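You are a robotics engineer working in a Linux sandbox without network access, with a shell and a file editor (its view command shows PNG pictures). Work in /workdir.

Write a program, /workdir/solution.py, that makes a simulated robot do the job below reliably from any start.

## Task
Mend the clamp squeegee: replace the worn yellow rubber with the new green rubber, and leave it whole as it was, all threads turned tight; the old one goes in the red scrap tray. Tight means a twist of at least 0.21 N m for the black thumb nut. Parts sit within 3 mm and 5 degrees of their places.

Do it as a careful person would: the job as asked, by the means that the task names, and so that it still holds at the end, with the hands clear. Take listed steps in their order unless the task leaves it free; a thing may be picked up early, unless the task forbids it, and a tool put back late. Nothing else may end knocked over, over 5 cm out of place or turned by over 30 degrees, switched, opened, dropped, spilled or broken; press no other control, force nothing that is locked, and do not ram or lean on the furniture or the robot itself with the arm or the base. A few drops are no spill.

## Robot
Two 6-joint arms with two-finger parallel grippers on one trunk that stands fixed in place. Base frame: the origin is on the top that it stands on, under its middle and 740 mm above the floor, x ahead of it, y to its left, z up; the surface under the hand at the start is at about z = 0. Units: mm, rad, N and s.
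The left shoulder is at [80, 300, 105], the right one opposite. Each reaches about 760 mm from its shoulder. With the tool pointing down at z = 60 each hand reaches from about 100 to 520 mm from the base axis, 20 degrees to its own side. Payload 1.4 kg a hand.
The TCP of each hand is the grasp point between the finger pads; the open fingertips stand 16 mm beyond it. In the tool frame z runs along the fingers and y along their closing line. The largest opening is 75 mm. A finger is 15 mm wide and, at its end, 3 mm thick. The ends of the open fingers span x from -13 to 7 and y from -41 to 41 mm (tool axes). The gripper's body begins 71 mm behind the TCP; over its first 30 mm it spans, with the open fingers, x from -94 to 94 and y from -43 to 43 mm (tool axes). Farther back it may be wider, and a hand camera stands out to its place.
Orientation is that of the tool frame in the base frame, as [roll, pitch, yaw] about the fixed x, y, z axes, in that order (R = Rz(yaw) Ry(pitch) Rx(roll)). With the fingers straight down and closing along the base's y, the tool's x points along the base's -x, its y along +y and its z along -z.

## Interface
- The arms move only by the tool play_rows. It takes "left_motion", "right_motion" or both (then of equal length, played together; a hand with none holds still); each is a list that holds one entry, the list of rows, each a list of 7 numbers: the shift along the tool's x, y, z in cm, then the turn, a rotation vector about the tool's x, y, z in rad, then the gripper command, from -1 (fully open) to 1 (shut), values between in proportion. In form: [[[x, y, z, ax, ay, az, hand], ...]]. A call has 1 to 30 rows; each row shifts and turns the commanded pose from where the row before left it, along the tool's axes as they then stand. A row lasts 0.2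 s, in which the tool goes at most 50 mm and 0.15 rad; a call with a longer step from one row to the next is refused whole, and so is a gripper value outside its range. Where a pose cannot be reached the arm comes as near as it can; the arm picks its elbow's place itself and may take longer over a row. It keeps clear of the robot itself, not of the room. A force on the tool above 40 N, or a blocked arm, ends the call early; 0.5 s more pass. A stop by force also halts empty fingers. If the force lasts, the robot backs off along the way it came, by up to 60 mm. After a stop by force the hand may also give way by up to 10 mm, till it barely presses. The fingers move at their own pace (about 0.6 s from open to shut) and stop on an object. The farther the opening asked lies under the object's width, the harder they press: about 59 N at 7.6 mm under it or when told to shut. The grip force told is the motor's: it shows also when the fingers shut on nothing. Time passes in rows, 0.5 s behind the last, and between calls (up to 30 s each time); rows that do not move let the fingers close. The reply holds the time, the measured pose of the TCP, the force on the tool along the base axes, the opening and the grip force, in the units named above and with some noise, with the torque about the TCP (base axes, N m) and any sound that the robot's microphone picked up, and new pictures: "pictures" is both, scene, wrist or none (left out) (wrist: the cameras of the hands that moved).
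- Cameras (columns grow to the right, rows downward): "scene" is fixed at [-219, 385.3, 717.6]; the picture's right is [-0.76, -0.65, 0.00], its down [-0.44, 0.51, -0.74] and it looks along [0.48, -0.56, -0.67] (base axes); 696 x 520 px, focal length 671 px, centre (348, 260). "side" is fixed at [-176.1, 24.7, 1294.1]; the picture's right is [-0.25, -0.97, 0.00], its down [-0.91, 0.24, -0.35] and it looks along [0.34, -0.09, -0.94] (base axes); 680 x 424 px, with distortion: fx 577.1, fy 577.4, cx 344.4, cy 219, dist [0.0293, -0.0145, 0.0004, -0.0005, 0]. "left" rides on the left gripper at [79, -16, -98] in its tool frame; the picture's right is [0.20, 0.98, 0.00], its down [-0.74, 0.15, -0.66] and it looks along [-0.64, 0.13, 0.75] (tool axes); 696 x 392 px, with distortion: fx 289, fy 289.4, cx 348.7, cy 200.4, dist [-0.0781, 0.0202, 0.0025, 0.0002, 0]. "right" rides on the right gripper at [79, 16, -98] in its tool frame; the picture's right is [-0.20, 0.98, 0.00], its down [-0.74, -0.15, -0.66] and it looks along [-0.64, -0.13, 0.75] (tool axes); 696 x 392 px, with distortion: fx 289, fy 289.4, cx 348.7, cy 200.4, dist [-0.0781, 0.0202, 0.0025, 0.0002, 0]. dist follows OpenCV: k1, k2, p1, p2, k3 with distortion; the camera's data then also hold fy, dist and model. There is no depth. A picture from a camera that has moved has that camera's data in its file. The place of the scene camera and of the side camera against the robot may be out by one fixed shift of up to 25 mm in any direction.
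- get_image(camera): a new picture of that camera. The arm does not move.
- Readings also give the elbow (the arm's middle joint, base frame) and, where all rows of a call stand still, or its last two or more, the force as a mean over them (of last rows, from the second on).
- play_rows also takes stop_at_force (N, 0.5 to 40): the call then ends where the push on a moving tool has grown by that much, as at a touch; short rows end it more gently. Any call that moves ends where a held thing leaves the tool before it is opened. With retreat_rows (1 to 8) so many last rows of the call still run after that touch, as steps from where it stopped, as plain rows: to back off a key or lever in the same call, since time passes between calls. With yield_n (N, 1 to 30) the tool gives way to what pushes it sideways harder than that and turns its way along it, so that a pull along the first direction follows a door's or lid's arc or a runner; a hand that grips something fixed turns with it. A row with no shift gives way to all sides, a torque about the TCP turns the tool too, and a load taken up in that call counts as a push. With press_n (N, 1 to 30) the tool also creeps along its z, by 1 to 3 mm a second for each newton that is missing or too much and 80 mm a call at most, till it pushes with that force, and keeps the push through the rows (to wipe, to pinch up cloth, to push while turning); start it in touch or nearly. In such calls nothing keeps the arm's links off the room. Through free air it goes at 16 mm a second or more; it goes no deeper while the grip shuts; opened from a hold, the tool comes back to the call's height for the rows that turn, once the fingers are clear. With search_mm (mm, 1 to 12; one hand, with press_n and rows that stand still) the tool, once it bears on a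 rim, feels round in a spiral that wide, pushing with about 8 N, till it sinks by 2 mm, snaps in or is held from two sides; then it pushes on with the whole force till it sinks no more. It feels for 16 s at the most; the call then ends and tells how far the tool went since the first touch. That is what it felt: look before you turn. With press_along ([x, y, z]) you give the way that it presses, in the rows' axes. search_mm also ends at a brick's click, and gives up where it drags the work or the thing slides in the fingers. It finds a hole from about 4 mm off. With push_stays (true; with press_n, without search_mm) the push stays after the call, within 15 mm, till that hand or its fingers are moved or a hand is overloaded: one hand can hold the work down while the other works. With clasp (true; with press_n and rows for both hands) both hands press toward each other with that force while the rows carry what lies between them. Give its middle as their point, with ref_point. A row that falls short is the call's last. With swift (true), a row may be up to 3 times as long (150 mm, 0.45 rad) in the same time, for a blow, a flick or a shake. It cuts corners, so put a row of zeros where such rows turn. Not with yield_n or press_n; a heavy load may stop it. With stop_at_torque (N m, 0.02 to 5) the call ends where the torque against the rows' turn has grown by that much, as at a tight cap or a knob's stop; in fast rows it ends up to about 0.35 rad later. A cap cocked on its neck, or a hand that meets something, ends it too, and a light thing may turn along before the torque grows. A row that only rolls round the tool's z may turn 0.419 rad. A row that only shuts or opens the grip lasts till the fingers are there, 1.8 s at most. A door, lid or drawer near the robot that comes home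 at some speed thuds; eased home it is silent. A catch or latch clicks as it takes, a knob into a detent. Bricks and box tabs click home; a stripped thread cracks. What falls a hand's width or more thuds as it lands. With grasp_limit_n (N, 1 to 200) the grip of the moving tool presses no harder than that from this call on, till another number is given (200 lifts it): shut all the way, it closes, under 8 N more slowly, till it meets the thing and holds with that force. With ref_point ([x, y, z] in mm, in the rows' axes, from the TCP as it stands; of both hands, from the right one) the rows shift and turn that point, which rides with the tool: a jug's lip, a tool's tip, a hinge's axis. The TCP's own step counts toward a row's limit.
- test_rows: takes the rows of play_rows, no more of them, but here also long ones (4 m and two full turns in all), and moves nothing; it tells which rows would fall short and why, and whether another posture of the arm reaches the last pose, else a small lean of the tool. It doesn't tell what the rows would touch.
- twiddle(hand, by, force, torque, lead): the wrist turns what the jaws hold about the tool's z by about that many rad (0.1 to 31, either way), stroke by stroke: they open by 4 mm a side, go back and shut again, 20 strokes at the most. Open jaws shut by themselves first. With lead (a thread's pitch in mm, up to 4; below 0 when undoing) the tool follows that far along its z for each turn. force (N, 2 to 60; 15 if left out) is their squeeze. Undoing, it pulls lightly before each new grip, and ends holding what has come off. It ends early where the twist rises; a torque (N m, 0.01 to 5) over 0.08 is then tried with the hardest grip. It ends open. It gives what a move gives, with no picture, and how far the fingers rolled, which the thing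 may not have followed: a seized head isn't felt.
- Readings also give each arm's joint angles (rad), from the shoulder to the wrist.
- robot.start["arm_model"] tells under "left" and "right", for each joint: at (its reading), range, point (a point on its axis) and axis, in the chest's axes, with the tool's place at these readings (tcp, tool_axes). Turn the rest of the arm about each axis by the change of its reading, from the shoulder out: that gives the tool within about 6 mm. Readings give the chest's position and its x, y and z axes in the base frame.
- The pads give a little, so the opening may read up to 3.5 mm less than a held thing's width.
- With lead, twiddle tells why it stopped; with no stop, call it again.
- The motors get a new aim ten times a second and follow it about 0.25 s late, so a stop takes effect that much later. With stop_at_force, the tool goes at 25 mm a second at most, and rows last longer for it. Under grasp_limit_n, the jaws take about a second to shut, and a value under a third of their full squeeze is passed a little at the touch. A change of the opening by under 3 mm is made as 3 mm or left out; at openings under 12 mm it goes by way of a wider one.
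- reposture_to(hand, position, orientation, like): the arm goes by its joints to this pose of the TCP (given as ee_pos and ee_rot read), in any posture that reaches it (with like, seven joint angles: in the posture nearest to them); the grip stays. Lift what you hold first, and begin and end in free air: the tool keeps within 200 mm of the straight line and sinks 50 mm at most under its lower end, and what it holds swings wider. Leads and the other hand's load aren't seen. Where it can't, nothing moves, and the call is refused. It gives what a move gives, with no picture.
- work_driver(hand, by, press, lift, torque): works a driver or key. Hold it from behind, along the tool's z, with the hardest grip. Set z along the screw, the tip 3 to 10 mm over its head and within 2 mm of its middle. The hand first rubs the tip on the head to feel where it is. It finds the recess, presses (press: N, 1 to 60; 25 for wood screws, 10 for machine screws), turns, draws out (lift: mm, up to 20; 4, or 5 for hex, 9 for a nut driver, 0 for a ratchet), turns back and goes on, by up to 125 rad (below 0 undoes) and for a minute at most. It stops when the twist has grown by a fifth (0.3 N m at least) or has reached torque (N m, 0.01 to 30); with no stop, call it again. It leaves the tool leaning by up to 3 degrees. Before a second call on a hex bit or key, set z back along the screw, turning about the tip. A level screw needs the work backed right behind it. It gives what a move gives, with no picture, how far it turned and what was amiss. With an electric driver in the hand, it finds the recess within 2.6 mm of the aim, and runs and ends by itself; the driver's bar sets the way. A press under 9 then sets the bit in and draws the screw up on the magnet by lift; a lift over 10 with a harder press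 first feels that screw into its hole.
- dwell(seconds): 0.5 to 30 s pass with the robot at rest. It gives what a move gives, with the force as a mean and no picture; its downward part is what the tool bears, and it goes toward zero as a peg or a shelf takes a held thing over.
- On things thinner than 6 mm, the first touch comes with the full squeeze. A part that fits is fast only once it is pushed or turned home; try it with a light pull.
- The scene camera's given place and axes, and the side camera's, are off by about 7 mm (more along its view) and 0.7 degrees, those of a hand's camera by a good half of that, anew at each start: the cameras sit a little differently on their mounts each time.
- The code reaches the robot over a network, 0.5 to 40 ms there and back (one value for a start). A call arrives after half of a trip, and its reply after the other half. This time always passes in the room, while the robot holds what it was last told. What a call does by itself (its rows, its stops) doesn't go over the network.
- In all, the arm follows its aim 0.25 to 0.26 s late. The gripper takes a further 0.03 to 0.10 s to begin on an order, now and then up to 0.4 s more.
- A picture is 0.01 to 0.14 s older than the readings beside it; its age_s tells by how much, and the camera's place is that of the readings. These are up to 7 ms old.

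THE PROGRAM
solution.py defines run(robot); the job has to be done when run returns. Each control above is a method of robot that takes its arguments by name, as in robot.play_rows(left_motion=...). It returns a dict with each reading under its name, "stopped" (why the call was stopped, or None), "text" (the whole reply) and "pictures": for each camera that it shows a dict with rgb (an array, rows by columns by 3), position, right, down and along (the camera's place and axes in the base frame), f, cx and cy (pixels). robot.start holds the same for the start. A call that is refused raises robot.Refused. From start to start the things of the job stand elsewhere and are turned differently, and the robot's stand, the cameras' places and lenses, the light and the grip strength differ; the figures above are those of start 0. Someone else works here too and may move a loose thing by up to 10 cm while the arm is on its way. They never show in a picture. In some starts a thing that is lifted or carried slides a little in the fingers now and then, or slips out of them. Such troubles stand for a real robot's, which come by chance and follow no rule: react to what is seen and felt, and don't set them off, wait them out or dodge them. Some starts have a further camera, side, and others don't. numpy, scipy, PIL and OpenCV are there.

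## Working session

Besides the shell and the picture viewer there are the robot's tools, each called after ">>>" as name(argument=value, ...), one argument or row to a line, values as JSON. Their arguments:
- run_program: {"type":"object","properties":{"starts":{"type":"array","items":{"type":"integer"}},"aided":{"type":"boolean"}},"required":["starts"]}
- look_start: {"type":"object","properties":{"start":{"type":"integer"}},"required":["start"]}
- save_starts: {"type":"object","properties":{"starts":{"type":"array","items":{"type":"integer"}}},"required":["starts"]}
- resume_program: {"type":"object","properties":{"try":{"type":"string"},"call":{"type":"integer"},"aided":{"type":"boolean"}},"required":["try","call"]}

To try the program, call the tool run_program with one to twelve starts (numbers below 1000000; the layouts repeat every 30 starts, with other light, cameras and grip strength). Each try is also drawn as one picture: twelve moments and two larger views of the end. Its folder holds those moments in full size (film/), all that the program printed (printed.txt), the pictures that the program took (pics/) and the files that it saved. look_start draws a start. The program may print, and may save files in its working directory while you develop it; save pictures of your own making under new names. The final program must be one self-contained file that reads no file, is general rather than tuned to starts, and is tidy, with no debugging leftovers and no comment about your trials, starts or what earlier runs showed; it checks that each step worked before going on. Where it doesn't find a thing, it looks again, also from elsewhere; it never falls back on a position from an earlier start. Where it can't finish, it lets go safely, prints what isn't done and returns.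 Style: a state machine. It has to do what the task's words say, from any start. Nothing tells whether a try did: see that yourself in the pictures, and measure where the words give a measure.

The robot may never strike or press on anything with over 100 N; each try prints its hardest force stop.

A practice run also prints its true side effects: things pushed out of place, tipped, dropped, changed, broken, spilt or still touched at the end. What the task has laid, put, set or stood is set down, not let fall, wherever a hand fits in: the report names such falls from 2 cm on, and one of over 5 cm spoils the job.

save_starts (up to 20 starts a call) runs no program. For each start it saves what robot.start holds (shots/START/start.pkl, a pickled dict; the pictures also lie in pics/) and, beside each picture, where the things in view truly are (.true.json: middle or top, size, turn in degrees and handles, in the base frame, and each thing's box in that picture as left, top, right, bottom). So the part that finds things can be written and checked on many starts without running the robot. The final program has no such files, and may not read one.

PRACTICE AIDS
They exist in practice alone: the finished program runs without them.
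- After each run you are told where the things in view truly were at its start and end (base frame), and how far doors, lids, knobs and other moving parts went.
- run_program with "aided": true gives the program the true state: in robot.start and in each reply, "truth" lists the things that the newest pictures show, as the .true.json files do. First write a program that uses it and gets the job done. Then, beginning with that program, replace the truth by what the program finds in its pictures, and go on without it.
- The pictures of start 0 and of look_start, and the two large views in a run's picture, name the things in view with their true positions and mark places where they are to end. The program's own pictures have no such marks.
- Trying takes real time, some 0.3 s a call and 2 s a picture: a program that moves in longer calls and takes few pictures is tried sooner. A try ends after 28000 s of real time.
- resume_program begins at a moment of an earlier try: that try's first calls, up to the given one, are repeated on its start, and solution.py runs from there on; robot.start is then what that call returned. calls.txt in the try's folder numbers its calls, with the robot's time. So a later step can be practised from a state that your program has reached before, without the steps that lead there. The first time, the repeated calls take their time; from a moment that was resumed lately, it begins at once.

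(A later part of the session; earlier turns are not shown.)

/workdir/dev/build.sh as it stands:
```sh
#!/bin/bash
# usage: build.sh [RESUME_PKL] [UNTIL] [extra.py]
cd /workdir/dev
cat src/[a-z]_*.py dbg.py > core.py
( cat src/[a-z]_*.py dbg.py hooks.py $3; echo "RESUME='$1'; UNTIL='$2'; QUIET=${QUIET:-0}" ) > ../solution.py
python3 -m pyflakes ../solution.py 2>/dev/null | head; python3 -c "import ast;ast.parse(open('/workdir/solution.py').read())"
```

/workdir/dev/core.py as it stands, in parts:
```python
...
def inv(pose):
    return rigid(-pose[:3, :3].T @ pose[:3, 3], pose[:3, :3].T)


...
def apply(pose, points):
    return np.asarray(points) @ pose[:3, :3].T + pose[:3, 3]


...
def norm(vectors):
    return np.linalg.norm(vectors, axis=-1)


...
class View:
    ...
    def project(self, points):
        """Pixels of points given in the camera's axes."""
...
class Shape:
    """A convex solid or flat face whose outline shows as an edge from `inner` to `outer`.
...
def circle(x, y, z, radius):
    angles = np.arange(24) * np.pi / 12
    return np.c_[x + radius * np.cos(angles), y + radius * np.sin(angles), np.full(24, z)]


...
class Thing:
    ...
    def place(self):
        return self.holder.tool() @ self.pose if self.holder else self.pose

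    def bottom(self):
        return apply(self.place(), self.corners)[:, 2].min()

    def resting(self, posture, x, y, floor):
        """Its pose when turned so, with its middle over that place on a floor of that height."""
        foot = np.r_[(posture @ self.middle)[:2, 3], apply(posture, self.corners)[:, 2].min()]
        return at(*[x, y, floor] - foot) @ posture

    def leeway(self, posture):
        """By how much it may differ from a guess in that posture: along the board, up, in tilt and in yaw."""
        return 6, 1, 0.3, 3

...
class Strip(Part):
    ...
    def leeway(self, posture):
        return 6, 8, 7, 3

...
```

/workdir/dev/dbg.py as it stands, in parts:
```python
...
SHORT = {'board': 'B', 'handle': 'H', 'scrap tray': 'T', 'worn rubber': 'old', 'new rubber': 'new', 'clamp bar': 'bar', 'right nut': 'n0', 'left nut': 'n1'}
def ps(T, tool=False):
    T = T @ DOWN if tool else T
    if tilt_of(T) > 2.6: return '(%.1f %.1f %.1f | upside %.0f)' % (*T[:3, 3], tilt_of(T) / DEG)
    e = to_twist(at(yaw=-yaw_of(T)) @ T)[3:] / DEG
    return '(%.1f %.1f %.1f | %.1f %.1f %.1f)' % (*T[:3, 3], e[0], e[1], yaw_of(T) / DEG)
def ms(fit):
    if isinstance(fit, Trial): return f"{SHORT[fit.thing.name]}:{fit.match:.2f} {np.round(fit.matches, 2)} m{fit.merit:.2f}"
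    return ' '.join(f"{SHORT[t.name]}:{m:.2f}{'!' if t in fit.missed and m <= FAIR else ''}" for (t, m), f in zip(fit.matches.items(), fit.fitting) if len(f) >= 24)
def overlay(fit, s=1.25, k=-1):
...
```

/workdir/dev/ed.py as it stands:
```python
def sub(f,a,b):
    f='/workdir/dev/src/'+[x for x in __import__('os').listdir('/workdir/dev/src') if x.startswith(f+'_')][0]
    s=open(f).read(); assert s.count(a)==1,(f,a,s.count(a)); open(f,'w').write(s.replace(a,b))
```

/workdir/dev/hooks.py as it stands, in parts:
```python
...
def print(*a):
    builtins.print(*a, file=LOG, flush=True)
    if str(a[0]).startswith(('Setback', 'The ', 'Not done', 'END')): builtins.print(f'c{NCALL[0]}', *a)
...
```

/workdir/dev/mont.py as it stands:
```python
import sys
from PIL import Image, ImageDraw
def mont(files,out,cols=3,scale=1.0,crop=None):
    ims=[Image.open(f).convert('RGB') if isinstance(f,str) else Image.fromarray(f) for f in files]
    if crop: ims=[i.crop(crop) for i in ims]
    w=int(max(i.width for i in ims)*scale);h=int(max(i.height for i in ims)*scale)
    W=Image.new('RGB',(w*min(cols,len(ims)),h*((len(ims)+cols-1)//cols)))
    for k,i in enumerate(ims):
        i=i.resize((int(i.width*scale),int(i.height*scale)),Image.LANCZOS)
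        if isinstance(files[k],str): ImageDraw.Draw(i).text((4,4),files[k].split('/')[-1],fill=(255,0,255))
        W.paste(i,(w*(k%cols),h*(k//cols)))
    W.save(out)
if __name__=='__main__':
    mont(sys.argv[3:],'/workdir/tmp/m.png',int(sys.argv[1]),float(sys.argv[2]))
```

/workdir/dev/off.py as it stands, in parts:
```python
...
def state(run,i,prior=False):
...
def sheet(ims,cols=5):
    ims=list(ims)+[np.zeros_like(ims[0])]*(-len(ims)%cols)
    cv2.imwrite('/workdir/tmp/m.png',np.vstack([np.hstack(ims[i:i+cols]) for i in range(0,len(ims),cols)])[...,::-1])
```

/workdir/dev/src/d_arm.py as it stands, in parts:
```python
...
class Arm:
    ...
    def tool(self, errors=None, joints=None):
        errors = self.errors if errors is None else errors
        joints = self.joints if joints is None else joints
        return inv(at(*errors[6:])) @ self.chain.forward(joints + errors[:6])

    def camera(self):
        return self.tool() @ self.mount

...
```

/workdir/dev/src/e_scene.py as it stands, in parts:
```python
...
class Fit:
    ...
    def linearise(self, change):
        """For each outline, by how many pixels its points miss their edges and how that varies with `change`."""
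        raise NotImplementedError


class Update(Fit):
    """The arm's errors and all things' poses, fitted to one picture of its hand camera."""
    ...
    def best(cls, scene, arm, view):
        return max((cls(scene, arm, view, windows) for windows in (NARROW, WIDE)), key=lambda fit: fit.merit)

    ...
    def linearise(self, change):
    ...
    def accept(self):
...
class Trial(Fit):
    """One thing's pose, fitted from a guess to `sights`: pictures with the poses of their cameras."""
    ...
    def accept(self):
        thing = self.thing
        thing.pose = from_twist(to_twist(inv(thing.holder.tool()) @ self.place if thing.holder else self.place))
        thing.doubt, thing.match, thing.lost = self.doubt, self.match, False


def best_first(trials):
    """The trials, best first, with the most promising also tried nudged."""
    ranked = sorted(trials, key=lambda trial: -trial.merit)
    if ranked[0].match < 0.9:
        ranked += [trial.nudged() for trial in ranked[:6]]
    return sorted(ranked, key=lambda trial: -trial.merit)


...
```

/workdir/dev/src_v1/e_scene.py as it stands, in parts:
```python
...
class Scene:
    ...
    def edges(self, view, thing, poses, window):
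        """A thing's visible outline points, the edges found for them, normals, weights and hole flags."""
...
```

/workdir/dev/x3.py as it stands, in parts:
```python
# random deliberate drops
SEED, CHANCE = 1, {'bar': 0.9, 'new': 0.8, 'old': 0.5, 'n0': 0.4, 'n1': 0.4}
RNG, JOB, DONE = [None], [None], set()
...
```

```bash
cd /workdir/dev; cat off.py; cat t_ep.py; cat t_reg.py; cat brief.sh seg.sh moved.py; ls
```

```text
from core import *
from scipy.optimize import least_squares
from mont import mont
class Fake:
    def __init__(s,n): s.start=pickle.load(open(f'/workdir/shots/{n%30}/start.pkl','rb'))
_f={}
def state(run,i,prior=False):
    f=pickle.load(open(f'/workdir/runs/{run}/fit/{i:03d}.pkl','rb'))
    n=int(run.split('start')[1].split('_')[0])%30
    n=n if n<20 else 0
    if n not in _f: _f[n]=Fake(n)
    J=Job(_f[n]); A=getattr(J,f['side']); A.joints,A.errors,A.mount,A.width=f['joints'],f['errors'].copy(),f['mount'],f['width']; A.plan=A.sighted_at=A.joints
    A.reply=dict(pictures={f['side']:f['pic']}); A.doubt=np.diag((A.ERROR_DRIFT*2+1e-4)**2)
    for t in J.things:
        P,held,m=f['things'][t.name]; t.pose=P
        if held: t.holder=A; A.load=t; t.pose=inv(A.tool())@P; t.doubt=t.spread(1,1,1,1); t.conform(A.width)
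    if prior:
        p=f['prior']; A.errors,A.doubt,A.sighted_at=p['errors'],p['doubt'],p['sighted_at']
        for t in J.things: t.pose,t.doubt=p['things'][t.name]
    return J,A,A.view()
def rays(v,U):
    K=np.array([[v.focal[0],0,v.centre[0]],[0,v.focal[1],v.centre[1]],[0,0,1]])
    n=cv2.undistortPointsIter(np.array(U,float).reshape(-1,1,2),K,np.array(v.dist,float),None,None,(3,30,1e-9)).reshape(-1,2);return np.c_[n,np.ones(len(n))]

def crop(fit,thing,r=45,s=4):
    im=overlay(fit,s); c=fit.view.project(apply(fit.in_camera(fit.change)[thing],thing.corners.mean(0)))
    im=cv2.copyMakeBorder(im,r*s,r*s,r*s,r*s,cv2.BORDER_CONSTANT); x,y=np.int32(np.clip(c,0,fit.view.size-1)*s)
    im=im[y:y+2*r*s,x:x+2*r*s].copy(); cv2.putText(im,'%.2f'%fit.matches[thing],(4,16),0,.55,(255,255,255),2); return im
def sheet(ims,cols=5):
    ims=list(ims)+[np.zeros_like(ims[0])]*(-len(ims)%cols)
    cv2.imwrite('/workdir/tmp/m.png',np.vstack([np.hstack(ims[i:i+cols]) for i in range(0,len(ims),cols)])[...,::-1])
from off import *
import sys,time
from multiprocessing import Pool
cv2.setNumThreads(1)
EP=pickle.load(open('/workdir/tmp/ep.pkl','rb'))
def one(k,N=6,keep=False):
    e=EP[k]; S=None; out=[]; t0=time.time(); trials=[]
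    for i,T in list(zip(e['ids'],e['T']))[:N]:
        J,A,v=state(e['run'],i)
        if S is None: t={SHORT[t.name]:t for t in J.things}[e['thing']]; S=Search(J,t)
        b=S.add(v,A.tool()@A.mount); T=T or [x for x in e['T'] if x][0]; trials.append(b)
        tilt=tilt_of(b.place)/DEG; dt=tilt-T[4]
        if isinstance(t,Strip): dt=min(tilt,180-tilt)-min(T[4],180-T[4])
        out.append((b.match,norm(((b.place@t.middle)[:3,3]-T[:3])*[1,1,e['thing']!='T']),dt))
    return trials if keep else (k,out,(time.time()-t0)/len(out))
if __name__=='__main__':
    if sys.argv[1]=='show':
        ims=[]
        for a in sys.argv[2:]:
            k,n=map(int,a.split(':')); b=one(k,n,True)[-1]; print(k,ms(b),ps(b.place),EP[k]['T'][0])
            for j,(v,c) in enumerate(b.sights):
                if isinstance(b.thing,Nut):
                    s,r=4,36; im=cv2.copyMakeBorder(overlay(b,s,j),r*s,r*s,r*s,r*s,0); x,y=np.int32(np.clip(v.project(apply(inv(c)@b.place,(0,0,10))),0,v.size-1)*s); ims.append(im[y:y+2*r*s,x:x+2*r*s])
                else: ims.append(overlay(b,1,j))
        sheet(ims,5 if isinstance(b.thing,Nut) else 2); sys.exit()
    ks=[k for k,e in enumerate(EP) if e['thing'] in sys.argv[1:] or str(k) in sys.argv[1:]]
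    R=Pool(2).map(one,ks,1); n=0
    for k,out,t in R:
        if any(m<0.7 or d>4 or abs(a)>8 for m,d,a in out): n+=1; print(k,EP[k]['thing'],' | '.join('%.2f %.0f %.0f°'%o for o in out))
    print(n,'of',len(R),'time %.1f'%np.mean([r[2] for r in R]))
# re-fit recorded looks from their priors; also negative tests (thing displaced)
from off import *
import glob,sys,re
from multiprocessing import Pool
def one(run):
    out=[]; L=open(f'/workdir/runs/{run}/log.txt').read()
    ids=[int(m) for m in re.findall(r'  #(\d+) \(',L)]
    if run in('020_start17','020_start39'): ids=[i for i in ids if i<=42]
    for i in ids:
        if not 28<i<92 or i%2: continue
        J,A,v=state(run,i,True); rec=pickle.load(open(f'/workdir/runs/{run}/fit/{i:03d}.pkl','rb'))
        fit=max((Fit(J,A,v,w) for w in (NARROW,WIDE)),key=Fit.merit); fit.accept()
        for t in (J.old,J.new,J.tray,J.bar):
            if len(fit.fitting[t])<60: continue
            neg=-1
            if t is not J.tray and i%6==0: neg=max(Fit(J,A,v,NARROW,(t,t.pose@d,(1,0,0,1))).matches[t] for d in (at(0,14),at(0,-14),at(14,0)))
            out.append((run,i,SHORT[t.name],rec['things'][t.name][2],fit.matches[t],norm((t.place()-rec['things'][t.name][0])[:3,3]),neg,norm((A.tool()-t.place())[:2,3])))
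    return out
runs=[r.split('/')[-1] for r in sorted(glob.glob('/workdir/runs/020_*'))]
R=sum(Pool(2).map(one,runs),[]); pickle.dump(R,open('/workdir/tmp/reg.pkl','wb'))
for n in ('old','new','T','bar'):
    r=[x for x in R if x[2]==n and x[7]<40]; a=np.array([x[3:] for x in r])
    print(n,len(r),'was',np.percentile(a[:,0],[0,5,25,50]),'now',np.percentile(a[:,1],[0,5,25,50]),'moved',np.percentile(a[:,2],[50,95,100]),'neg',np.percentile(a[a[:,3]>=0,3],[50,90,100]) if n!='T' else '')
    print('   ',[(x[0][4:],x[1],round(float(x[4]),2)) for x in sorted(r,key=lambda x:x[4])[:6]])
#!/bin/bash
# brief.sh RUN FROM TO THING : compact log
awk -v a=" c$2 " -v b=" c$3 " 'index($0,a){p=1} p{print} index($0,b){exit}' /workdir/runs/$1/log.txt | python3 -c "
import sys,re
last=''; o=''
for l in sys.stdin:
    l=l.rstrip()
    if l.startswith('     T'):
        t=' '.join(re.findall(r'(?:$4)[^(]*(\([^)]*\))',l))
        if t!=last: o+=' T'+t
        last=t
    elif re.match(r'\d+ c',l):
        m=re.match(r'\d+ (c\d+ . \S+ \([^)]*\)) d \(([^|]*)\|.*F (\[.*\]) Mz \S+ w (\S+) \S+(.*)',l); o+='\n'+re.sub(r'\.\d','',m[1])+' w'+m[4]+m[5][:40]
    elif ' try ' in l: o+=' |'+l
    elif 'RISES' in l: o+=' R'+re.search(r'\[.*\]',l)[0]
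    elif l.startswith('  #'): o+=' '+l.split()[0]+' '+' '.join(re.findall(r'(?:$5):\S+|\S+!',l))+''.join(re.sub(r'\.\d','',x) for x in re.findall(r' load\([^)]*\)',l))
    else: o+='\n'+l[:150]
print(o)"
#!/bin/bash
# seg.sh RUN FROM TO THING
awk -v a=" c$2 " -v b=" c$3 " 'index($0,a){p=1} p{print} index($0,b){exit}' /workdir/runs/$1/log.txt | python3 -c "
import sys,re
for l in sys.stdin:
    if l.startswith('     T'): print('     T',*re.findall(r'(?:$4)[^(]*\([^)]*\)',l))
    else: print(l.rstrip()[:${W:-200}])"
import sys,re,numpy as np
for run in sys.argv[1:]:
    print('--',run); last={}; c=''; st=''
    for l in open(f'/workdir/runs/{run}/log.txt'):
        if l.startswith('====='): st=l.split()[1]
        m=re.match(r'\d+ (c\d+)',l)
        if m: c=m.group(1)
        if ' try ' in l or 'Setback' in l or 'TEXT' in l or ('!' in l): print(st,c,l.strip()[:170])
an1.py
an2.py
an3.py
an4.py
base0.py
brief.sh
build.sh
conv.py
core.py
dbg.py
dimfit.py
ed.py
exp1.py
exp2.py
exp3.py
exp4.py
exp5.py
exp6.py
expbase.py
flip.pkl
hooks.py
kin.py
mk_ep.py
mont.py
moved.py
off.py
seg.sh
src
src_v1
src_v2a
src_v2b
stress.py
t1.py
t2.py
t3.py
t4.py
t_col.py
t_col2.py
t_ep.py
t_l.py
t_merit.py
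t_nut.py
t_plan.py
t_reg.py
t_s.py
t_search.py
t_true.py
vis0.py
vis1.py
x1.py
x2.py
x3.py
```

```bash
cd /workdir/dev; ./brief.sh 023_start39 296 372 blac 'n0|n1' | cut -c1-260
```

```text
c296 r pick/play2 (-67 13 27 | 0 0 17) w26.5 #156 n0:0.46 n1:1.00 load(-62 14 9 | -1 0 0) T(-63 13 17 y29 t0) (-1 -61 51 y-87 t0)
c297 r lift/play2 (-66 13 36 | 0 -0 17) w26.5 #157 n0:0.95 n1:0.98 load(-62 14 17 | -0 0 0) T(-63 14 26 y29 t0) (-1 -61 51 y-87 t0)
c298 r carry/play2 (-24 42 73 | 0 -0 31) w26.5
c299 r carry/play2 (-17 48 74 | 1 -0 33) w40.5
c300 r carry/play2 (-18 48 74 | 1 -0 33) w3.1
The DROP n1 7 10 (-18.0 48.0 74.3 | 1.0 -0.6 33.7) ['blac(-56 43 17 y-48 t180)', 'blac(-1 -61 51 y-87 t0)']
Setback (start the left nut): the right arm the held thing left the tool
===== RECOVER call 300
c301 r open_and_rise/play2 (-17 48 74 | 1 -0 33) w40.0
c302 r open_and_rise/play2 (-18 49 77 | 0 -0 34) w40.0
===== START_LEFT_NUT call 302
c303 r travel/play2 (-19 49 126 | -0 -0 38) w75.1 #158 n0:1.00 n1:0.31! T(-56 43 17 y-48 t180) (-1 -61 51 y-87 t0) |  #159 try n1:0.96 (-55.6 42.5 8.9 | 0.0 -0.0 -1.3)
c304 r travel/play2 (-55 42 124 | 0 -0 81) w75.1 #160 n0:0.00 n1:0.85
c305 r travel/play2 (-58 41 80 | -0 -0 -0) w43.0 #161 n0:1.00 n1:0.78
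c306 r align/play2 (-59 43 48 | 0 0 -1) w43.0 #162 n0:0.22 n1:0.66
c307 r align/play2 (-60 42 26 | 0 0 -1) w43.0 #163 n1:0.51
c308 r pick/play2 (-60 43 26 | 0 -0 -1) w26.3 #164 n0:0.94 n1:0.50 load(-55 42 8 | -0 0 -2) T(-56 42 17 y-48 t180) (-1 -61 51 y-87 t0)
c309 r lift/play2 (-58 42 52 | 0 0 -1) w26.3 #165 n0:1.00 n1:0.46 load(-54 43 34 | -0 0 -1) T(-55 43 43 y-48 t180) (-1 -61 51 y-87 t0) |  #166 try n1:0.74 (-57.9 43.8 35.3 | 0.2 11.0 -1.8)
c310 r carry/play2 (-0 55 72 | -0 -11 37) w26.3 #167 n0:0.90 n1:0.67 load(1 57 54 | 0 0 37) T(2 59 64 y-8 t169) (-1 -61 51 y-87 t0)
c311 r start_nut/play2 (0 54 69 | -0 -11 132) w26.3
c312 r align/play2 (1 54 65 | -0 -11 132) w26.3 #168 n1:0.54 load(-0 57 48 | 0 0 131) T(-2 59 57 y87 t169) (-1 -61 51 y-87 t0)
c313 r align/play2 (0 54 68 | -0 -11 132) w26.3 #169 n1:0.54 load(-1 57 52 | 0 0 132) T(-4 59 61 y87 t168) (-1 -61 51 y-87 t0)
c314 r align/play2 (0 54 67 | -0 -11 132) w26.3 #170 n1:0.58 load(-1 57 50 | 0 0 131) T(-3 59 59 y87 t168) (-1 -61 51 y-87 t0)
c315 r align/play2 (2 55 65 | -1 -12 132) w26.3 #171 n1:0.54 load(0 59 49 | 0 0 132) T(-2 60 58 y87 t168) (-1 -61 51 y-87 t0)
c316 r align/play2 (2 55 67 | -1 -12 132) w26.3 #172 n1:0.54 load(-0 58 50 | -0 -0 132) T(-2 60 59 y87 t168) (-1 -61 51 y-87 t0)
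c317 r start_nut/play2 (2 55 62 | -1 -12 132) w26.3
c318 r turn_nut/play2 (-5 60 62 | -1 -12 -56) w26.3 #173 n1:0.75 load(-3 58 46 | -0 0 -56) T(-3 56 55 y258 t168) (-1 -61 51 y-87 t0)
c319 r comes_off/play2 (-3 63 71 | -1 -12 -56) w26.3
c320 r comes_off/play2 (-2 63 74 | -1 -12 -56) w26.3 R[-0.37 -0.98]
Setback (start the left nut): the left nut is askew in the fingers
===== RECOVER call 320
c322 r carry/play2 (-70 10 47 | -0 -12 83) w26.3 #175 n0:0.83 n1:0.65 load(-69 13 30 | 0 -0 82) T(-69 15 40 y38 t167) (-1 -61 51 y-87 t0)
c323 r set_down/play2 (-69 12 31 | 0 -12 83) w26.3
c324 r set_down/play2 (-70 12 27 | 0 -12 83) w26.3 #176 n0:0.81 n1:0.71 load(-70 16 10 | 1 0 83) T(-70 18 20 y38 t167) (-1 -61 51 y-87 t0)
c325 r release/play2 (-68 13 25 | 0 -12 83) w42.1
c326 r travel/play2 (-69 13 80 | 0 -0 83) w42.1 #177 n0:0.85 n1:0.43 T(-70 20 17 y37 t180) (-1 -61 51 y-87 t0)
c327 r travel/play2 (-68 16 123 | -0 0 39) w75.1 #178 n0:0.95 n1:0.93
===== START_LEFT_NUT call 327
c328 r travel/play2 (-72 19 79 | 0 -0 38) w43.0 #179 n0:0.89 n1:0.76
c329 r align/play2 (-72 15 49 | 0 0 38) w43.0 #180 n0:0.98 n1:0.59
c330 r align/play2 (-71 17 27 | -0 0 38) w43.0 #181 n0:0.67 n1:0.51
c331 r pick/play2 (-70 16 27 | -0 0 38) w27.0 #182 n0:1.00 n1:0.47 load(-68 18 8 | 0 -0 83) T(-69 19 17 y37 t180) (-1 -61 51 y-87 t0)
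c332 r lift/play2 (-70 17 36 | 0 -0 38) w27.0 #183 n0:0.96 n1:0.44 load(-67 19 17 | 0 -0 83) T(-68 20 26 y37 t180) (-1 -61 51 y-87 t0)
c333 r carry/play2 (-3 56 73 | -0 -0 38) w27.0 #184 n0:0.57 n1:0.54 load(-1 59 55 | 0 0 82) T(-3 60 64 y37 t180) (-1 -61 51 y-87 t0) |  #185 try n1:0.65 (-4.8 57.3 55.8 | 8.5 8.6 82.8)
Setback (start the left nut): the left nut is askew in the fingers
===== RECOVER call 333
c334 r carry/play2 (-70 12 48 | 0 -12 83) w27.0 #186 n0:0.82 n1:0.52 load(-69 13 30 | 0 -0 127) T(-70 17 39 y82 t168) (-1 -61 51 y-87 t0)
c335 r set_down/play2 (-71 11 32 | -0 -12 83) w27.0
c336 r set_down/play2 (-71 12 28 | -0 -12 83) w27.0 #187 n0:0.81 n1:0.54 load(-69 14 10 | 0 -0 127) T(-70 18 20 y82 t168) (-1 -61 51 y-87 t0)
c337 r release/play2 (-69 12 26 | -0 -12 83) w43.0
c338 r travel/play2 (-70 11 80 | 0 0 83) w43.0 #188 n0:0.90 n1:0.42 T(-71 19 17 y86 t180) (-1 -61 51 y-87 t0)
c339 r travel/play2 (-67 16 124 | -0 0 39) w75.1 #189 n0:0.95 n1:0.96
===== START_LEFT_NUT call 339
c340 r travel/play2 (-73 13 77 | -0 0 34) w43.0 #190 n0:0.86 n1:0.76
c341 r align/play2 (-72 15 51 | 0 -0 35) w43.0 #191 n0:0.98 n1:0.64
c342 r align/play2 (-72 16 28 | 0 -0 34) w43.0 #192 n0:0.58 n1:0.51
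c343 r pick/play2 (-72 15 28 | 0 -0 34) w26.6 #193 n0:1.00 n1:0.46 load(-70 17 9 | -0 0 127) |  #194 try n1:0.62 (-73.2 15.6 9.0 | 11.8 -0.7 127.7)
c344 r lift/play2 (-73 15 37 | 0 -0 34) w26.6 #195 n0:0.96 n1:0.57 load(-73 15 18 | 11 -0 127) T(-71 19 26 y86 t180) (-1 -61 51 y-87 t0)
c345 r carry/play2 (-1 54 73 | -0 -12 37) w26.6 #196 n0:0.65 n1:0.54 load(0 56 54 | -0 -0 130) T(1 59 63 y88 t168) (-1 -61 51 y-87 t0)
Setback (start the left nut): the left nut is askew in the fingers
===== RECOVER call 345
c346 r carry/play2 (-72 13 50 | -0 -11 83) w26.6 #197 n0:0.85 n1:0.57 load(-70 14 31 | 0 -0 176) T(-71 18 41 y134 t169) (-1 -61 51 y-87 t0)
c347 r set_down/play2 (-71 11 33 | 0 -11 84) w26.6
c348 r set_down/play2 (-71 11 29 | 0 -12 84) w26.6 #198 n0:0.68 n1:0.57 load(-71 15 10 | 0 -0 177) T(-73 19 19 y135 t169) (-1 -61 51 y-87 t0) |  #199 try n1:0.72 (-69.3 14.1 13.6 | 18.8 -0.3 177.0)
c349 r set_down/play2 (-71 12 29 | 0 -12 83) w26.6 #200 n0:0.66 n1:0.66 load(-69 14 13 | 18 -0 176) T(-72 19 19 y134 t168) (-1 -61 51 y-87 t0) |  #201 try n1:0.80 (-70.6 13.9 13.5 | 19.5 -1.0 176.8)
c350 r open_and_rise/play2 (-71 12 29 | 0 -12 83) w26.6
c351 r open_and_rise/play2 (-71 12 29 | 0 -12 83) w42.7
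c352 r open_and_rise/play2 (-71 11 79 | 1 -13 83) w42.7
===== START_LEFT_NUT call 352
c353 r travel/play2 (-70 15 126 | -0 0 40) w74.5 #202 n0:0.90 n1:0.83 T(-72 21 17 y134 t180) (-1 -61 51 y-87 t0)
c354 r travel/play2 (-72 12 80 | -0 -0 83) w42.7 #203 n0:0.87 n1:0.62
c355 r align/play2 (-71 12 54 | 0 0 83) w42.7 #204 n0:0.86 n1:0.52
c356 r align/play2 (-72 12 31 | 0 0 83) w42.7 #205 n0:0.89 n1:0.52 |  #206 try n1:0.62 (-72.6 10.2 13.8 | 19.2 -1.1 176.6)
c357 r align/play2 (-72 9 31 | -0 0 83) w42.7 #207 n0:0.91 n1:0.62
c358 r pick/play2 (-72 10 31 | -0 -0 83) w26.5 #208 n0:0.93 n1:0.57 load(-73 10 13 | 19 -0 176) T(-73 22 17 y134 t180) (-1 -61 51 y-87 t0)
c359 r lift/play2 (-73 9 37 | -0 -0 82) w26.5 #209 n0:0.85 n1:0.58 load(-73 10 19 | 18 -0 176) T(-73 21 23 y134 t180) (-1 -61 51 y-87 t0)
c360 r carry/play2 (-97 -20 72 | -0 -19 93) w26.5 #210 n0:0.82 n1:0.58 load(-99 -15 56 | -0 0 -172) T(-100 -6 62 y144 t161) (-1 -61 51 y-87 t0)
c361 r set_down/play2 (-100 -20 31 | 0 -18 93) w26.5
c362 r set_down/play2 (-99 -20 31 | 0 -18 93) w26.5 #211 n0:0.82 n1:0.62 load(-100 -15 14 | -0 -0 -173) T(-101 -6 21 y143 t161) (-1 -61 51 y-87 t0)
c363 r set_down/play2 (-99 -20 31 | -0 -19 93) w26.5 #212 n0:0.78 n1:0.57 load(-99 -14 14 | -0 0 -173)
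Setback (start the left nut): the left nut does not come to rest
===== RECOVER call 363
c364 r carry/play2 (-101 39 66 | -0 -18 92) w26.3 #213 n1:0.58 load(-103 44 48 | -0 -0 -173) T(-104 54 54 y143 t163) (-1 -61 51 y-87 t0)
c365 r set_down/play2 (-100 38 31 | 0 -17 92) w26.3
c366 r set_down/play2 (-100 38 31 | 0 -18 91) w26.3 #214 n1:0.58 load(-101 45 15 | -0 -0 -174) T(-102 54 20 y142 t163) (-1 -61 51 y-87 t0)
c367 r set_down/play2 (-100 39 31 | -0 -18 91) w26.3 #215 n1:0.58 load(-101 45 15 | -1 -0 -174) T(-101 54 20 y142 t163) (-1 -61 51 y-87 t0)
c368 r open_and_rise/play2 (-100 39 32 | -0 -19 91) w26.3
c369 r open_and_rise/play2 (-98 41 31 | -0 -19 91) w42.3
c370 r open_and_rise/play2 (-98 40 76 | -0 -19 91) w42.3
===== START_LEFT_NUT call 370
c371 r travel/play2 (-100 46 125 | 0 0 49) w75.1 #216 n0:0.93 n1:0.84 T(-102 57 17 y146 t180) (-0 -61 51 y-87 t0)
c372 r travel/play2 (-104 49 79 | 0 0 49) w43.0
```

```bash
cd /workdir/dev; export OMP_NUM_THREADS=1 OPENBLAS_NUM_THREADS=1; ./build.sh; cat > /tmp/u.py <<'E'
from off import *
ims=[]
for i in (160,161,162,163,164,165,178,189,202,216):
    J,A,v=state('023_start39',i); n=J.nuts[1]
    P=n.place(); mid=(P@n.middle)[:3,3]
    row=[]
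    for post in n.postures[:2]:
        g=n.resting(post,*mid[:2],9 if not n.holder else n.bottom())
        b=best_first([Trial(J,[(v,A.camera())],n,g,n.leeway(g))])[0]
        row.append(ms(b)+ps(b.place))
        s,r=4,36; im=cv2.copyMakeBorder(overlay(b,s),r*s,r*s,r*s,r*s,0); x,y=np.int32(np.clip(v.project(apply(inv(A.camera())@b.place,(0,0,10))),0,v.size-1)*s); ims.append(im[y:y+2*r*s,x:x+2*r*s])
    print(i,*row)
sheet(ims,4)
E
PYTHONPATH=. python3 /tmp/u.py
```

```text
Traceback (most recent call last):
  File "/tmp/u.py", line 1, in <module>
    from off import *
  File "/workdir/dev/off.py", line 1, in <module>
    from core import *
  File "/workdir/dev/core.py", line 12, in <module>
    import cv2
ModuleNotFoundError: No module named 'cv2'
```

View /workdir/tmp/m.png

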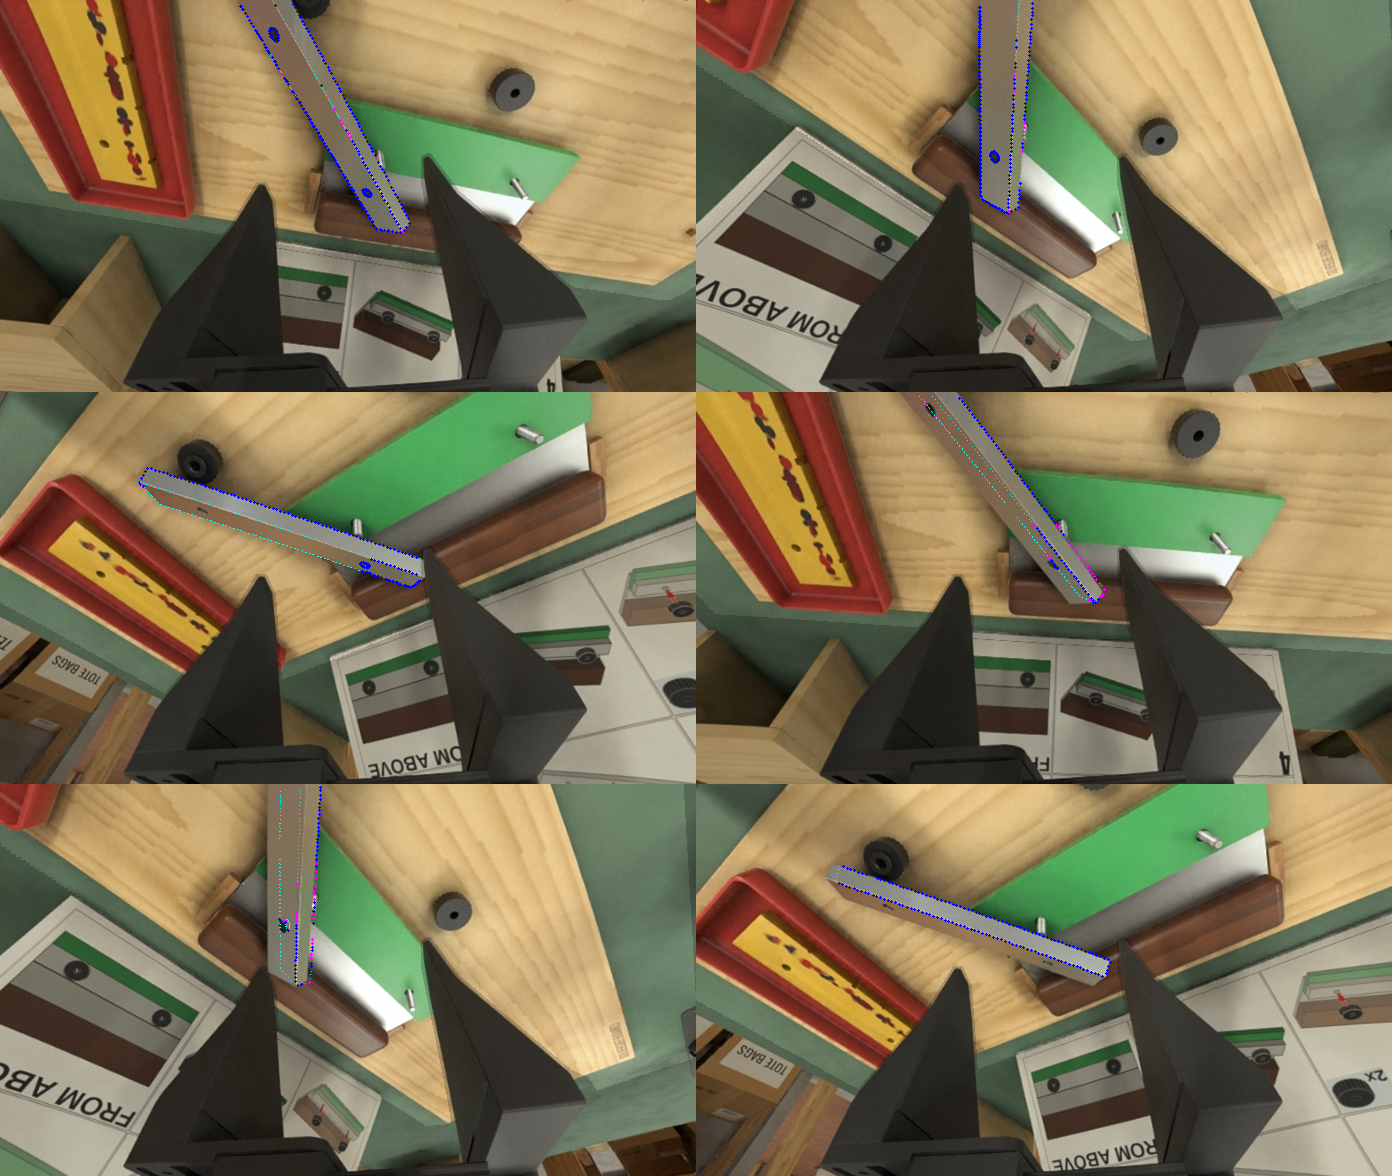

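```bash
cd /workdir/dev; export OMP_NUM_THREADS=1 OPENBLAS_NUM_THREADS=1; cp /tmp/u.py t_u.py; python3 t_u.py
```

```text
160 n1:0.87 [0.87] m2.49(-55.5 42.3 9.3 | 0.0 0.0 -1.9) n1:1.00 [1.] m3.76(-55.3 43.0 24.9 | upside 180)
161 n1:0.79 [0.79] m2.26(-56.5 42.9 8.8 | 0.0 0.1 -2.2) n1:0.50 [0.5] m1.02(-55.1 42.7 24.7 | upside 180)
162 n1:0.66 [0.66] m1.10(-55.9 43.0 8.9 | 0.0 0.1 -1.5) n1:0.65 [0.65] m1.59(-54.9 42.7 24.8 | upside 180)
163 n1:0.53 [0.53] m0.49(-56.2 43.0 9.0 | 0.0 0.0 1.5) n1:0.78 [0.78] m1.79(-54.8 42.5 24.7 | upside 180)
164 n1:0.45 [0.45] m0.26(-55.4 42.2 8.2 | 0.0 0.0 0.3) n1:0.83 [0.83] m1.94(-54.5 42.4 24.3 | upside 180)
165 n1:0.38 [0.38] m0.48(-56.8 43.1 34.2 | 0.0 0.1 4.1) n1:0.87 [0.87] m2.16(-53.2 43.0 50.6 | upside 180)
178 n1:0.88 [0.88] m2.90(-69.1 18.9 9.2 | -0.0 0.0 1.0) n1:0.78 [0.78] m2.70(-68.6 18.8 24.9 | upside 180)
189 n1:0.96 [0.96] m3.78(-69.9 16.6 9.1 | 0.0 -0.0 -0.8) n1:0.87 [0.87] m3.40(-69.3 16.7 24.9 | upside 180)
202 n1:0.85 [0.85] m2.63(-70.9 18.6 9.3 | 0.0 -0.0 0.3) n1:1.00 [1.] m4.49(-70.4 18.5 25.0 | upside 180)
216 n1:0.97 [0.97] m4.02(-100.7 53.2 9.2 | -0.0 0.0 -1.1) n1:0.75 [0.75] m2.66(-100.1 53.3 25.1 | upside 180)
```

View /workdir/tmp/m.png

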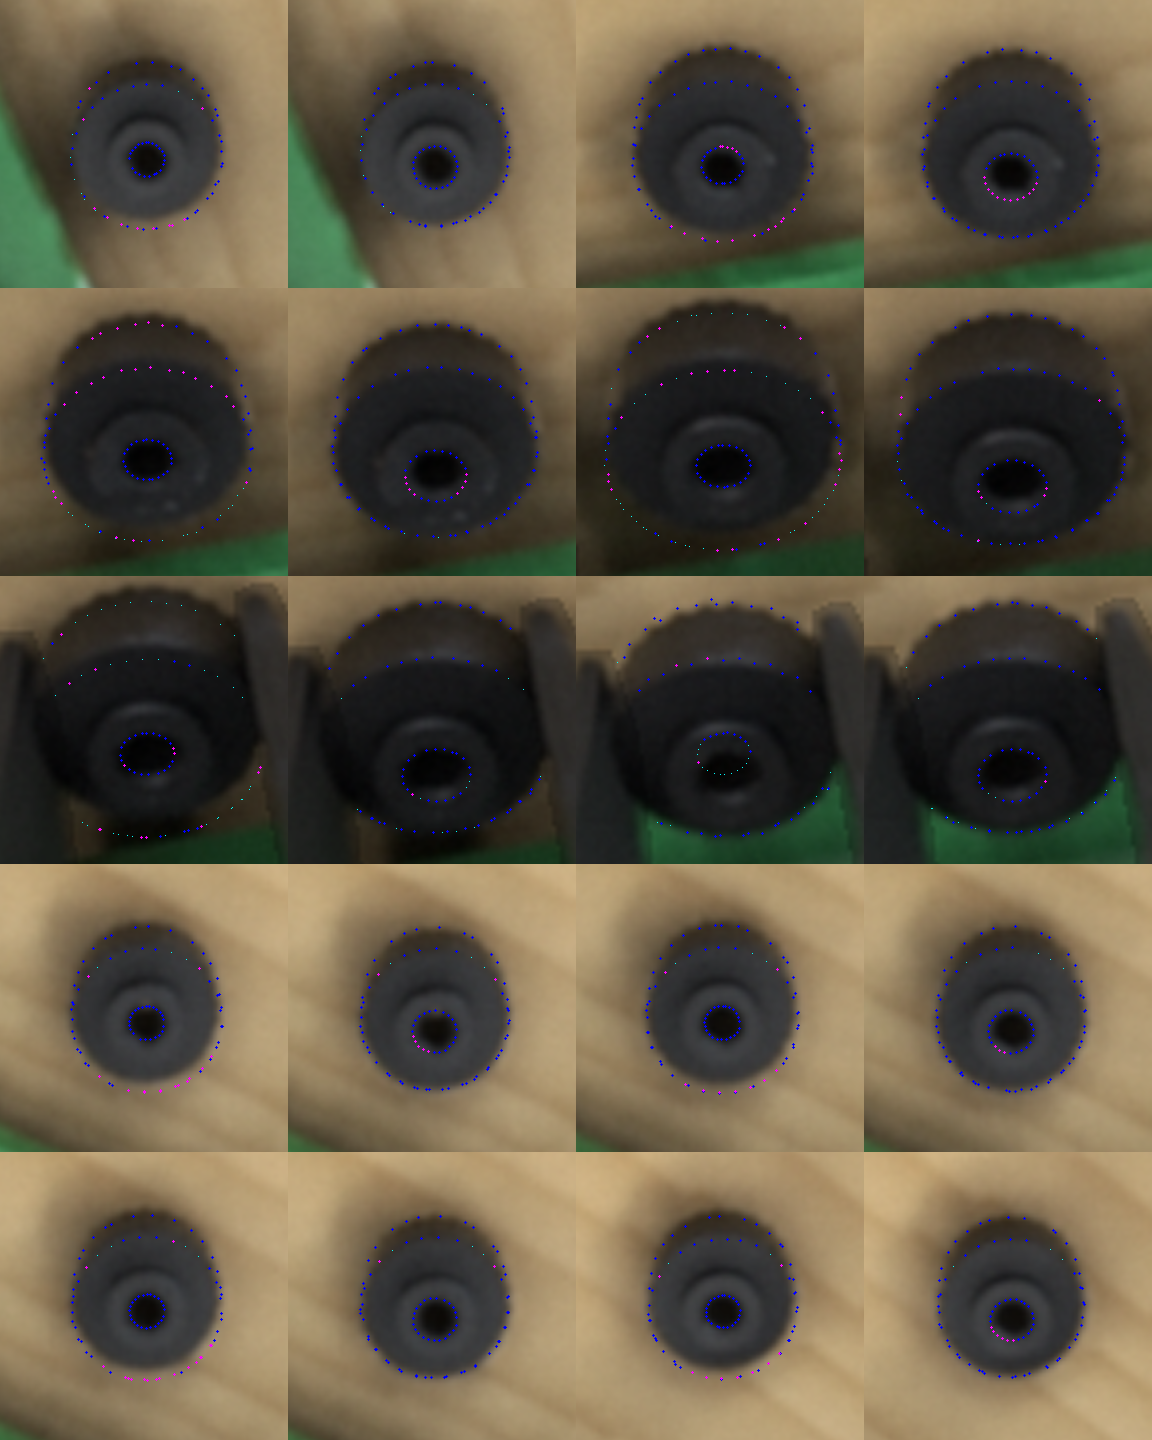

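```bash
cd /workdir/dev; export OMP_NUM_THREADS=1 OPENBLAS_NUM_THREADS=1; cat > t_u.py <<'E'
from off import *
import sys
cases=[('023_start39',i,1) for i in (160,161,162,163,164,165,178,189,202,216)]+[('023_start39',i,1) for i in (153,154,155,156,157)]
for z,r,ring in ((1.0,3.15,0),(1.5,3.15,0),(2,3.15,0),(1.5,3.15,1)):
  print(z,r,ring)
  for run,i,k in cases:
    J,A,v=state(run,i); n=J.nuts[k]
    n.shapes[-1]=Shape(circle(0,0,z,r)[::-1],'any','lighter',kind='hole',hollow=True)
    if ring: n.shapes.append(Shape(circle(0,0,0.1,6.8)[::-1],'dark','dark',0.8))
    P=n.place(); mid=(P@n.middle)[:3,3]
    row=[]
    for post in n.postures[:2]:
        g=n.resting(post,*mid[:2],9 if not n.holder else n.bottom())
        b=best_first([Trial(J,[(v,A.camera())],n,g,n.leeway(g))])[0]
        miss=next(b.linearise(b.change))[0]; e=b.edges[0]
        row.append(ms(b)+' rms %.2f'%np.sqrt(np.mean(miss[e.weights>0].clip(-3,3)**2)))
    print('  ',i,*row)
E
python3 t_u.py
```

```text
1.0 3.15 0
   160 n1:0.87 [0.87] m2.49 rms 1.27 n1:0.99 [0.99] m3.65 rms 0.56
   161 n1:0.79 [0.79] m2.26 rms 1.27 n1:1.00 [1.] m4.03 rms 0.41
   162 n1:0.66 [0.66] m1.10 rms 1.59 n1:1.00 [1.] m3.77 rms 0.59
   163 n1:0.53 [0.53] m0.49 rms 1.69 n1:1.00 [1.] m3.13 rms 0.74
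   164 n1:0.45 [0.45] m0.26 rms 1.46 n1:0.83 [0.83] m2.08 rms 0.62
   165 n1:0.38 [0.38] m0.48 rms 0.85 n1:0.88 [0.88] m2.37 rms 0.55
   178 n1:0.88 [0.88] m2.90 rms 1.36 n1:1.00 [1.] m4.53 rms 0.57
   189 n1:0.96 [0.96] m3.78 rms 1.14 n1:1.00 [1.] m4.57 rms 0.44
   202 n1:0.85 [0.85] m2.63 rms 1.36 n1:1.00 [1.] m4.57 rms 0.39
   216 n1:0.97 [0.97] m4.02 rms 1.20 n1:1.00 [1.] m4.79 rms 0.39
   153 n1:1.00 [1.] m4.32 rms 0.53 n1:0.92 [0.92] m3.25 rms 1.33
   154 n1:1.00 [1.] m4.16 rms 0.56 n1:0.81 [0.81] m2.09 rms 1.71
   155 n1:1.00 [1.] m3.64 rms 0.64 n1:0.61 [0.61] m0.76 rms 1.78
   156 n1:1.00 [1.] m3.11 rms 0.45 n1:0.59 [0.59] m0.51 rms 1.23
   157 n1:1.00 [1.] m2.83 rms 0.55 n1:0.56 [0.56] m0.48 rms 1.67
1.5 3.15 0
   160 n1:0.87 [0.87] m2.49 rms 1.27 n1:0.99 [0.99] m3.65 rms 0.60
   161 n1:0.79 [0.79] m2.26 rms 1.27 n1:1.00 [1.] m4.04 rms 0.44
   162 n1:0.66 [0.66] m1.10 rms 1.59 n1:1.00 [1.] m3.79 rms 0.59
   163 n1:0.53 [0.53] m0.49 rms 1.69 n1:1.00 [1.] m3.15 rms 0.74
   164 n1:0.45 [0.45] m0.26 rms 1.46 n1:0.83 [0.83] m2.00 rms 0.71
   165 n1:0.38 [0.38] m0.48 rms 0.85 n1:0.88 [0.88] m2.41 rms 0.64
   178 n1:0.88 [0.88] m2.90 rms 1.36 n1:1.00 [1.] m4.54 rms 0.49
   189 n1:0.96 [0.96] m3.78 rms 1.14 n1:1.00 [1.] m4.57 rms 0.47
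   202 n1:0.85 [0.85] m2.63 rms 1.36 n1:1.00 [1.] m4.57 rms 0.44
   216 n1:0.97 [0.97] m4.02 rms 1.20 n1:1.00 [1.] m4.81 rms 0.45
   153 n1:1.00 [1.] m4.32 rms 0.53 n1:0.97 [0.97] m3.67 rms 1.15
   154 n1:1.00 [1.] m4.16 rms 0.56 n1:0.83 [0.83] m2.23 rms 1.32
   155 n1:1.00 [1.] m3.64 rms 0.64 n1:0.70 [0.7] m1.16 rms 1.91
   156 n1:1.00 [1.] m3.11 rms 0.45 n1:0.63 [0.63] m0.65 rms 1.29
   157 n1:1.00 [1.] m2.83 rms 0.55 n1:0.60 [0.6] m0.64 rms 1.83
2 3.15 0
   160 n1:0.87 [0.87] m2.49 rms 1.27 n1:1.00 [1.] m3.77 rms 0.68
   161 n1:0.79 [0.79] m2.26 rms 1.27 n1:1.00 [1.] m4.02 rms 0.52
   162 n1:0.66 [0.66] m1.10 rms 1.59 n1:1.00 [1.] m3.78 rms 0.70
   163 n1:0.53 [0.53] m0.49 rms 1.69 n1:0.99 [0.99] m3.03 rms 0.89
   164 n1:0.45 [0.45] m0.26 rms 1.46 n1:0.79 [0.79] m1.75 rms 0.89
   165 n1:0.38 [0.38] m0.48 rms 0.85 n1:0.88 [0.88] m2.29 rms 0.93
   178 n1:0.88 [0.88] m2.90 rms 1.36 n1:1.00 [1.] m4.55 rms 0.56
   189 n1:0.96 [0.96] m3.78 rms 1.14 n1:1.00 [1.] m4.54 rms 0.52
   202 n1:0.85 [0.85] m2.63 rms 1.36 n1:1.00 [1.] m4.53 rms 0.52
   216 n1:0.97 [0.97] m4.02 rms 1.20 n1:1.00 [1.] m4.80 rms 0.41
   153 n1:1.00 [1.] m4.32 rms 0.53 n1:1.00 [1.] m4.25 rms 0.94
   154 n1:1.00 [1.] m4.16 rms 0.56 n1:0.90 [0.9] m2.83 rms 1.34
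   155 n1:1.00 [1.] m3.64 rms 0.64 n1:0.80 [0.8] m1.68 rms 1.35
   156 n1:1.00 [1.] m3.11 rms 0.45 n1:0.72 [0.72] m1.02 rms 1.38
   157 n1:1.00 [1.] m2.83 rms 0.55 n1:0.69 [0.69] m0.97 rms 1.28
1.5 3.15 1
   160 n1:0.87 [0.87] m2.49 rms 1.27 n1:1.00 [1.] m3.62 rms 0.58
   161 n1:0.79 [0.79] m2.26 rms 1.27 n1:1.00 [1.] m3.87 rms 0.64
   162 n1:0.66 [0.66] m1.10 rms 1.59 n1:0.99 [0.99] m3.35 rms 0.88
   163 n1:0.53 [0.53] m0.49 rms 1.69 n1:0.99 [0.99] m3.01 rms 0.83
   164 n1:0.45 [0.45] m0.26 rms 1.46 n1:0.83 [0.83] m1.93 rms 0.85
   165 n1:0.38 [0.38] m0.48 rms 0.85 n1:0.87 [0.87] m2.20 rms 0.79
   178 n1:0.88 [0.88] m2.90 rms 1.36 n1:1.00 [1.] m4.21 rms 0.55
   189 n1:0.96 [0.96] m3.78 rms 1.14 n1:1.00 [1.] m4.35 rms 0.47
   202 n1:0.85 [0.85] m2.63 rms 1.36 n1:1.00 [1.] m4.30 rms 0.49
   216 n1:0.97 [0.97] m4.02 rms 1.20 n1:1.00 [1.] m4.62 rms 0.44
   153 n1:1.00 [1.] m4.32 rms 0.53 n1:0.80 [0.8] m2.21 rms 1.11
   154 n1:1.00 [1.] m4.16 rms 0.56 n1:0.71 [0.71] m1.43 rms 1.52
   155 n1:1.00 [1.] m3.64 rms 0.64 n1:0.60 [0.6] m0.71 rms 1.46
   156 n1:1.00 [1.] m3.11 rms 0.45 n1:0.54 [0.54] m0.41 rms 1.34
   157 n1:1.00 [1.] m2.83 rms 0.55 n1:0.50 [0.5] m0.40 rms 2.04
```

```bash
cd /workdir/dev; export OMP_NUM_THREADS=1 OPENBLAS_NUM_THREADS=1; cat > e1.py <<'E'
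from ed import sub
sub('c',"""            Shape(circle(0, 0, 0, 4.0)[::-1], 'any', 'dark', 0.8, 'hole')])""","""            Shape(circle(0, 0, 1.1, 3.15)[::-1], 'any', 'lighter', kind='hole', hollow=True)])""")
E
python3 e1.py; ./build.sh; cat > t_reg.py <<'E'
# re-fit recorded looks from their priors
from off import *
import glob,sys,re
from multiprocessing import Pool
cv2.setNumThreads(1)
def one(run):
    out=[]; L=open(f'/workdir/runs/{run}/log.txt').read().split('Setback')[0]
    ids=[int(m) for m in re.findall(r'  #(\d+) \(',L)]
    for i in ids:
        if i<2 or i%3: continue
        J,A,v=state(run,i,True); rec=pickle.load(open(f'/workdir/runs/{run}/fit/{i:03d}.pkl','rb'))
        fit=Update.best(J,A,v); fit.accept()
        for t,f in zip(J.things,fit.fitting):
            if len(f)<60: continue
            out.append((run,i,SHORT[t.name],rec['things'][t.name][2],fit.matches[t],norm((t.place()-rec['things'][t.name][0])[:3,3]),norm((A.tool()-t.place())[:2,3])))
    return out
runs=[r.split('/')[-1] for r in sorted(glob.glob(f'/workdir/runs/{sys.argv[1]}_*'))]
R=sum(Pool(2).map(one,runs),[]); pickle.dump(R,open('/workdir/tmp/reg.pkl','wb'))
for n in ('old','new','T','bar','H','n0','n1'):
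    r=[x for x in R if x[2]==n and x[6]<(70 if n=='H' else 40)]; a=np.array([x[3:] for x in r])
    print(n,len(r),'was',np.percentile(a[:,0],[0,5,25,50]),'now',np.percentile(a[:,1],[0,5,25,50]),'moved',np.percentile(a[:,2],[50,95,100]))
    print('   ',[(x[0][4:],x[1],round(float(x[4]),2)) for x in sorted(r,key=lambda x:x[4])[:6]])
E
time python3 t_reg.py 020; time python3 t_ep.py 1 2 25 40 71 93
```

```text
old 36 was [0.41 0.54 0.7  0.78] now [0.59 0.66 0.82 0.9 ] moved [0.07 0.33 1.01]
    [('start14', 39, 0.59), ('start30', 36, 0.63), ('start30', 39, 0.66), ('start17', 39, 0.67), ('start31', 36, 0.73), ('start40', 42, 0.75)]
new 62 was [0.65 0.83 0.93 0.95] now [0.87 0.91 0.93 0.95] moved [0.08 0.54 0.66]
    [('start40', 63, 0.87), ('start14', 60, 0.89), ('start15', 63, 0.91), ('start30', 57, 0.91), ('start30', 60, 0.92), ('start30', 63, 0.92)]
T 15 was [0.04 0.25 0.6  0.75] now [0.33 0.46 0.65 0.74] moved [0.01 0.03 0.04]
    [('start33', 39, 0.33), ('start30', 42, 0.52), ('start31', 42, 0.6), ('start40', 45, 0.61), ('start42', 45, 0.69), ('start15', 48, 0.7)]
bar 67 was [0.71 0.81 0.87 0.92] now [0.78 0.83 0.91 0.94] moved [0.06 0.22 0.68]
    [('start18', 27, 0.78), ('start16', 33, 0.82), ('start31', 27, 0.83), ('start31', 87, 0.83), ('start40', 78, 0.84), ('start31', 84, 0.84)]
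H 193 was [0.68 0.74 0.84 0.92] now [0.69 0.74 0.84 0.92] moved [0.03 0.18 0.55]
    [('start31', 18, 0.69), ('start30', 36, 0.7), ('start31', 69, 0.71), ('start40', 18, 0.73), ('start14', 15, 0.73), ('start31', 66, 0.73)]
n0 92 was [0.86 0.89 0.97 1.  ] now [0.85 0.89 0.97 1.  ] moved [0.06 0.19 0.25]
    [('start39', 3, 0.85), ('start33', 3, 0.87), ('start41', 3, 0.88), ('start15', 129, 0.88), ('start14', 3, 0.89), ('start42', 120, 0.89)]
n1 93 was [0.83 0.93 0.98 1.  ] now [0.84 0.93 0.98 1.  ] moved [0.05 0.17 0.26]
    [('start31', 117, 0.84), ('start40', 108, 0.88), ('start40', 111, 0.88), ('start30', 105, 0.91), ('start31', 24, 0.93), ('start40', 105, 0.93)]
25 n0 0.88 7 -14° | 0.88 3 -5°
93 n0 0.79 2 -180° | 0.91 2 -3°
2 of 6 time 10.0
real	1m4.543s
user	1m59.300s
sys	0m0.374s

real	0m58.326s
user	1m45.736s
sys	0m0.176s
```

```bash
cd /workdir/dev; sed -i 's/^SEED, CHANCE = 1,/SEED, CHANCE = 2,/' x3.py; ./build.sh "" "" x3.py; cp -r src src_v2c
```

```text
(no output)
```

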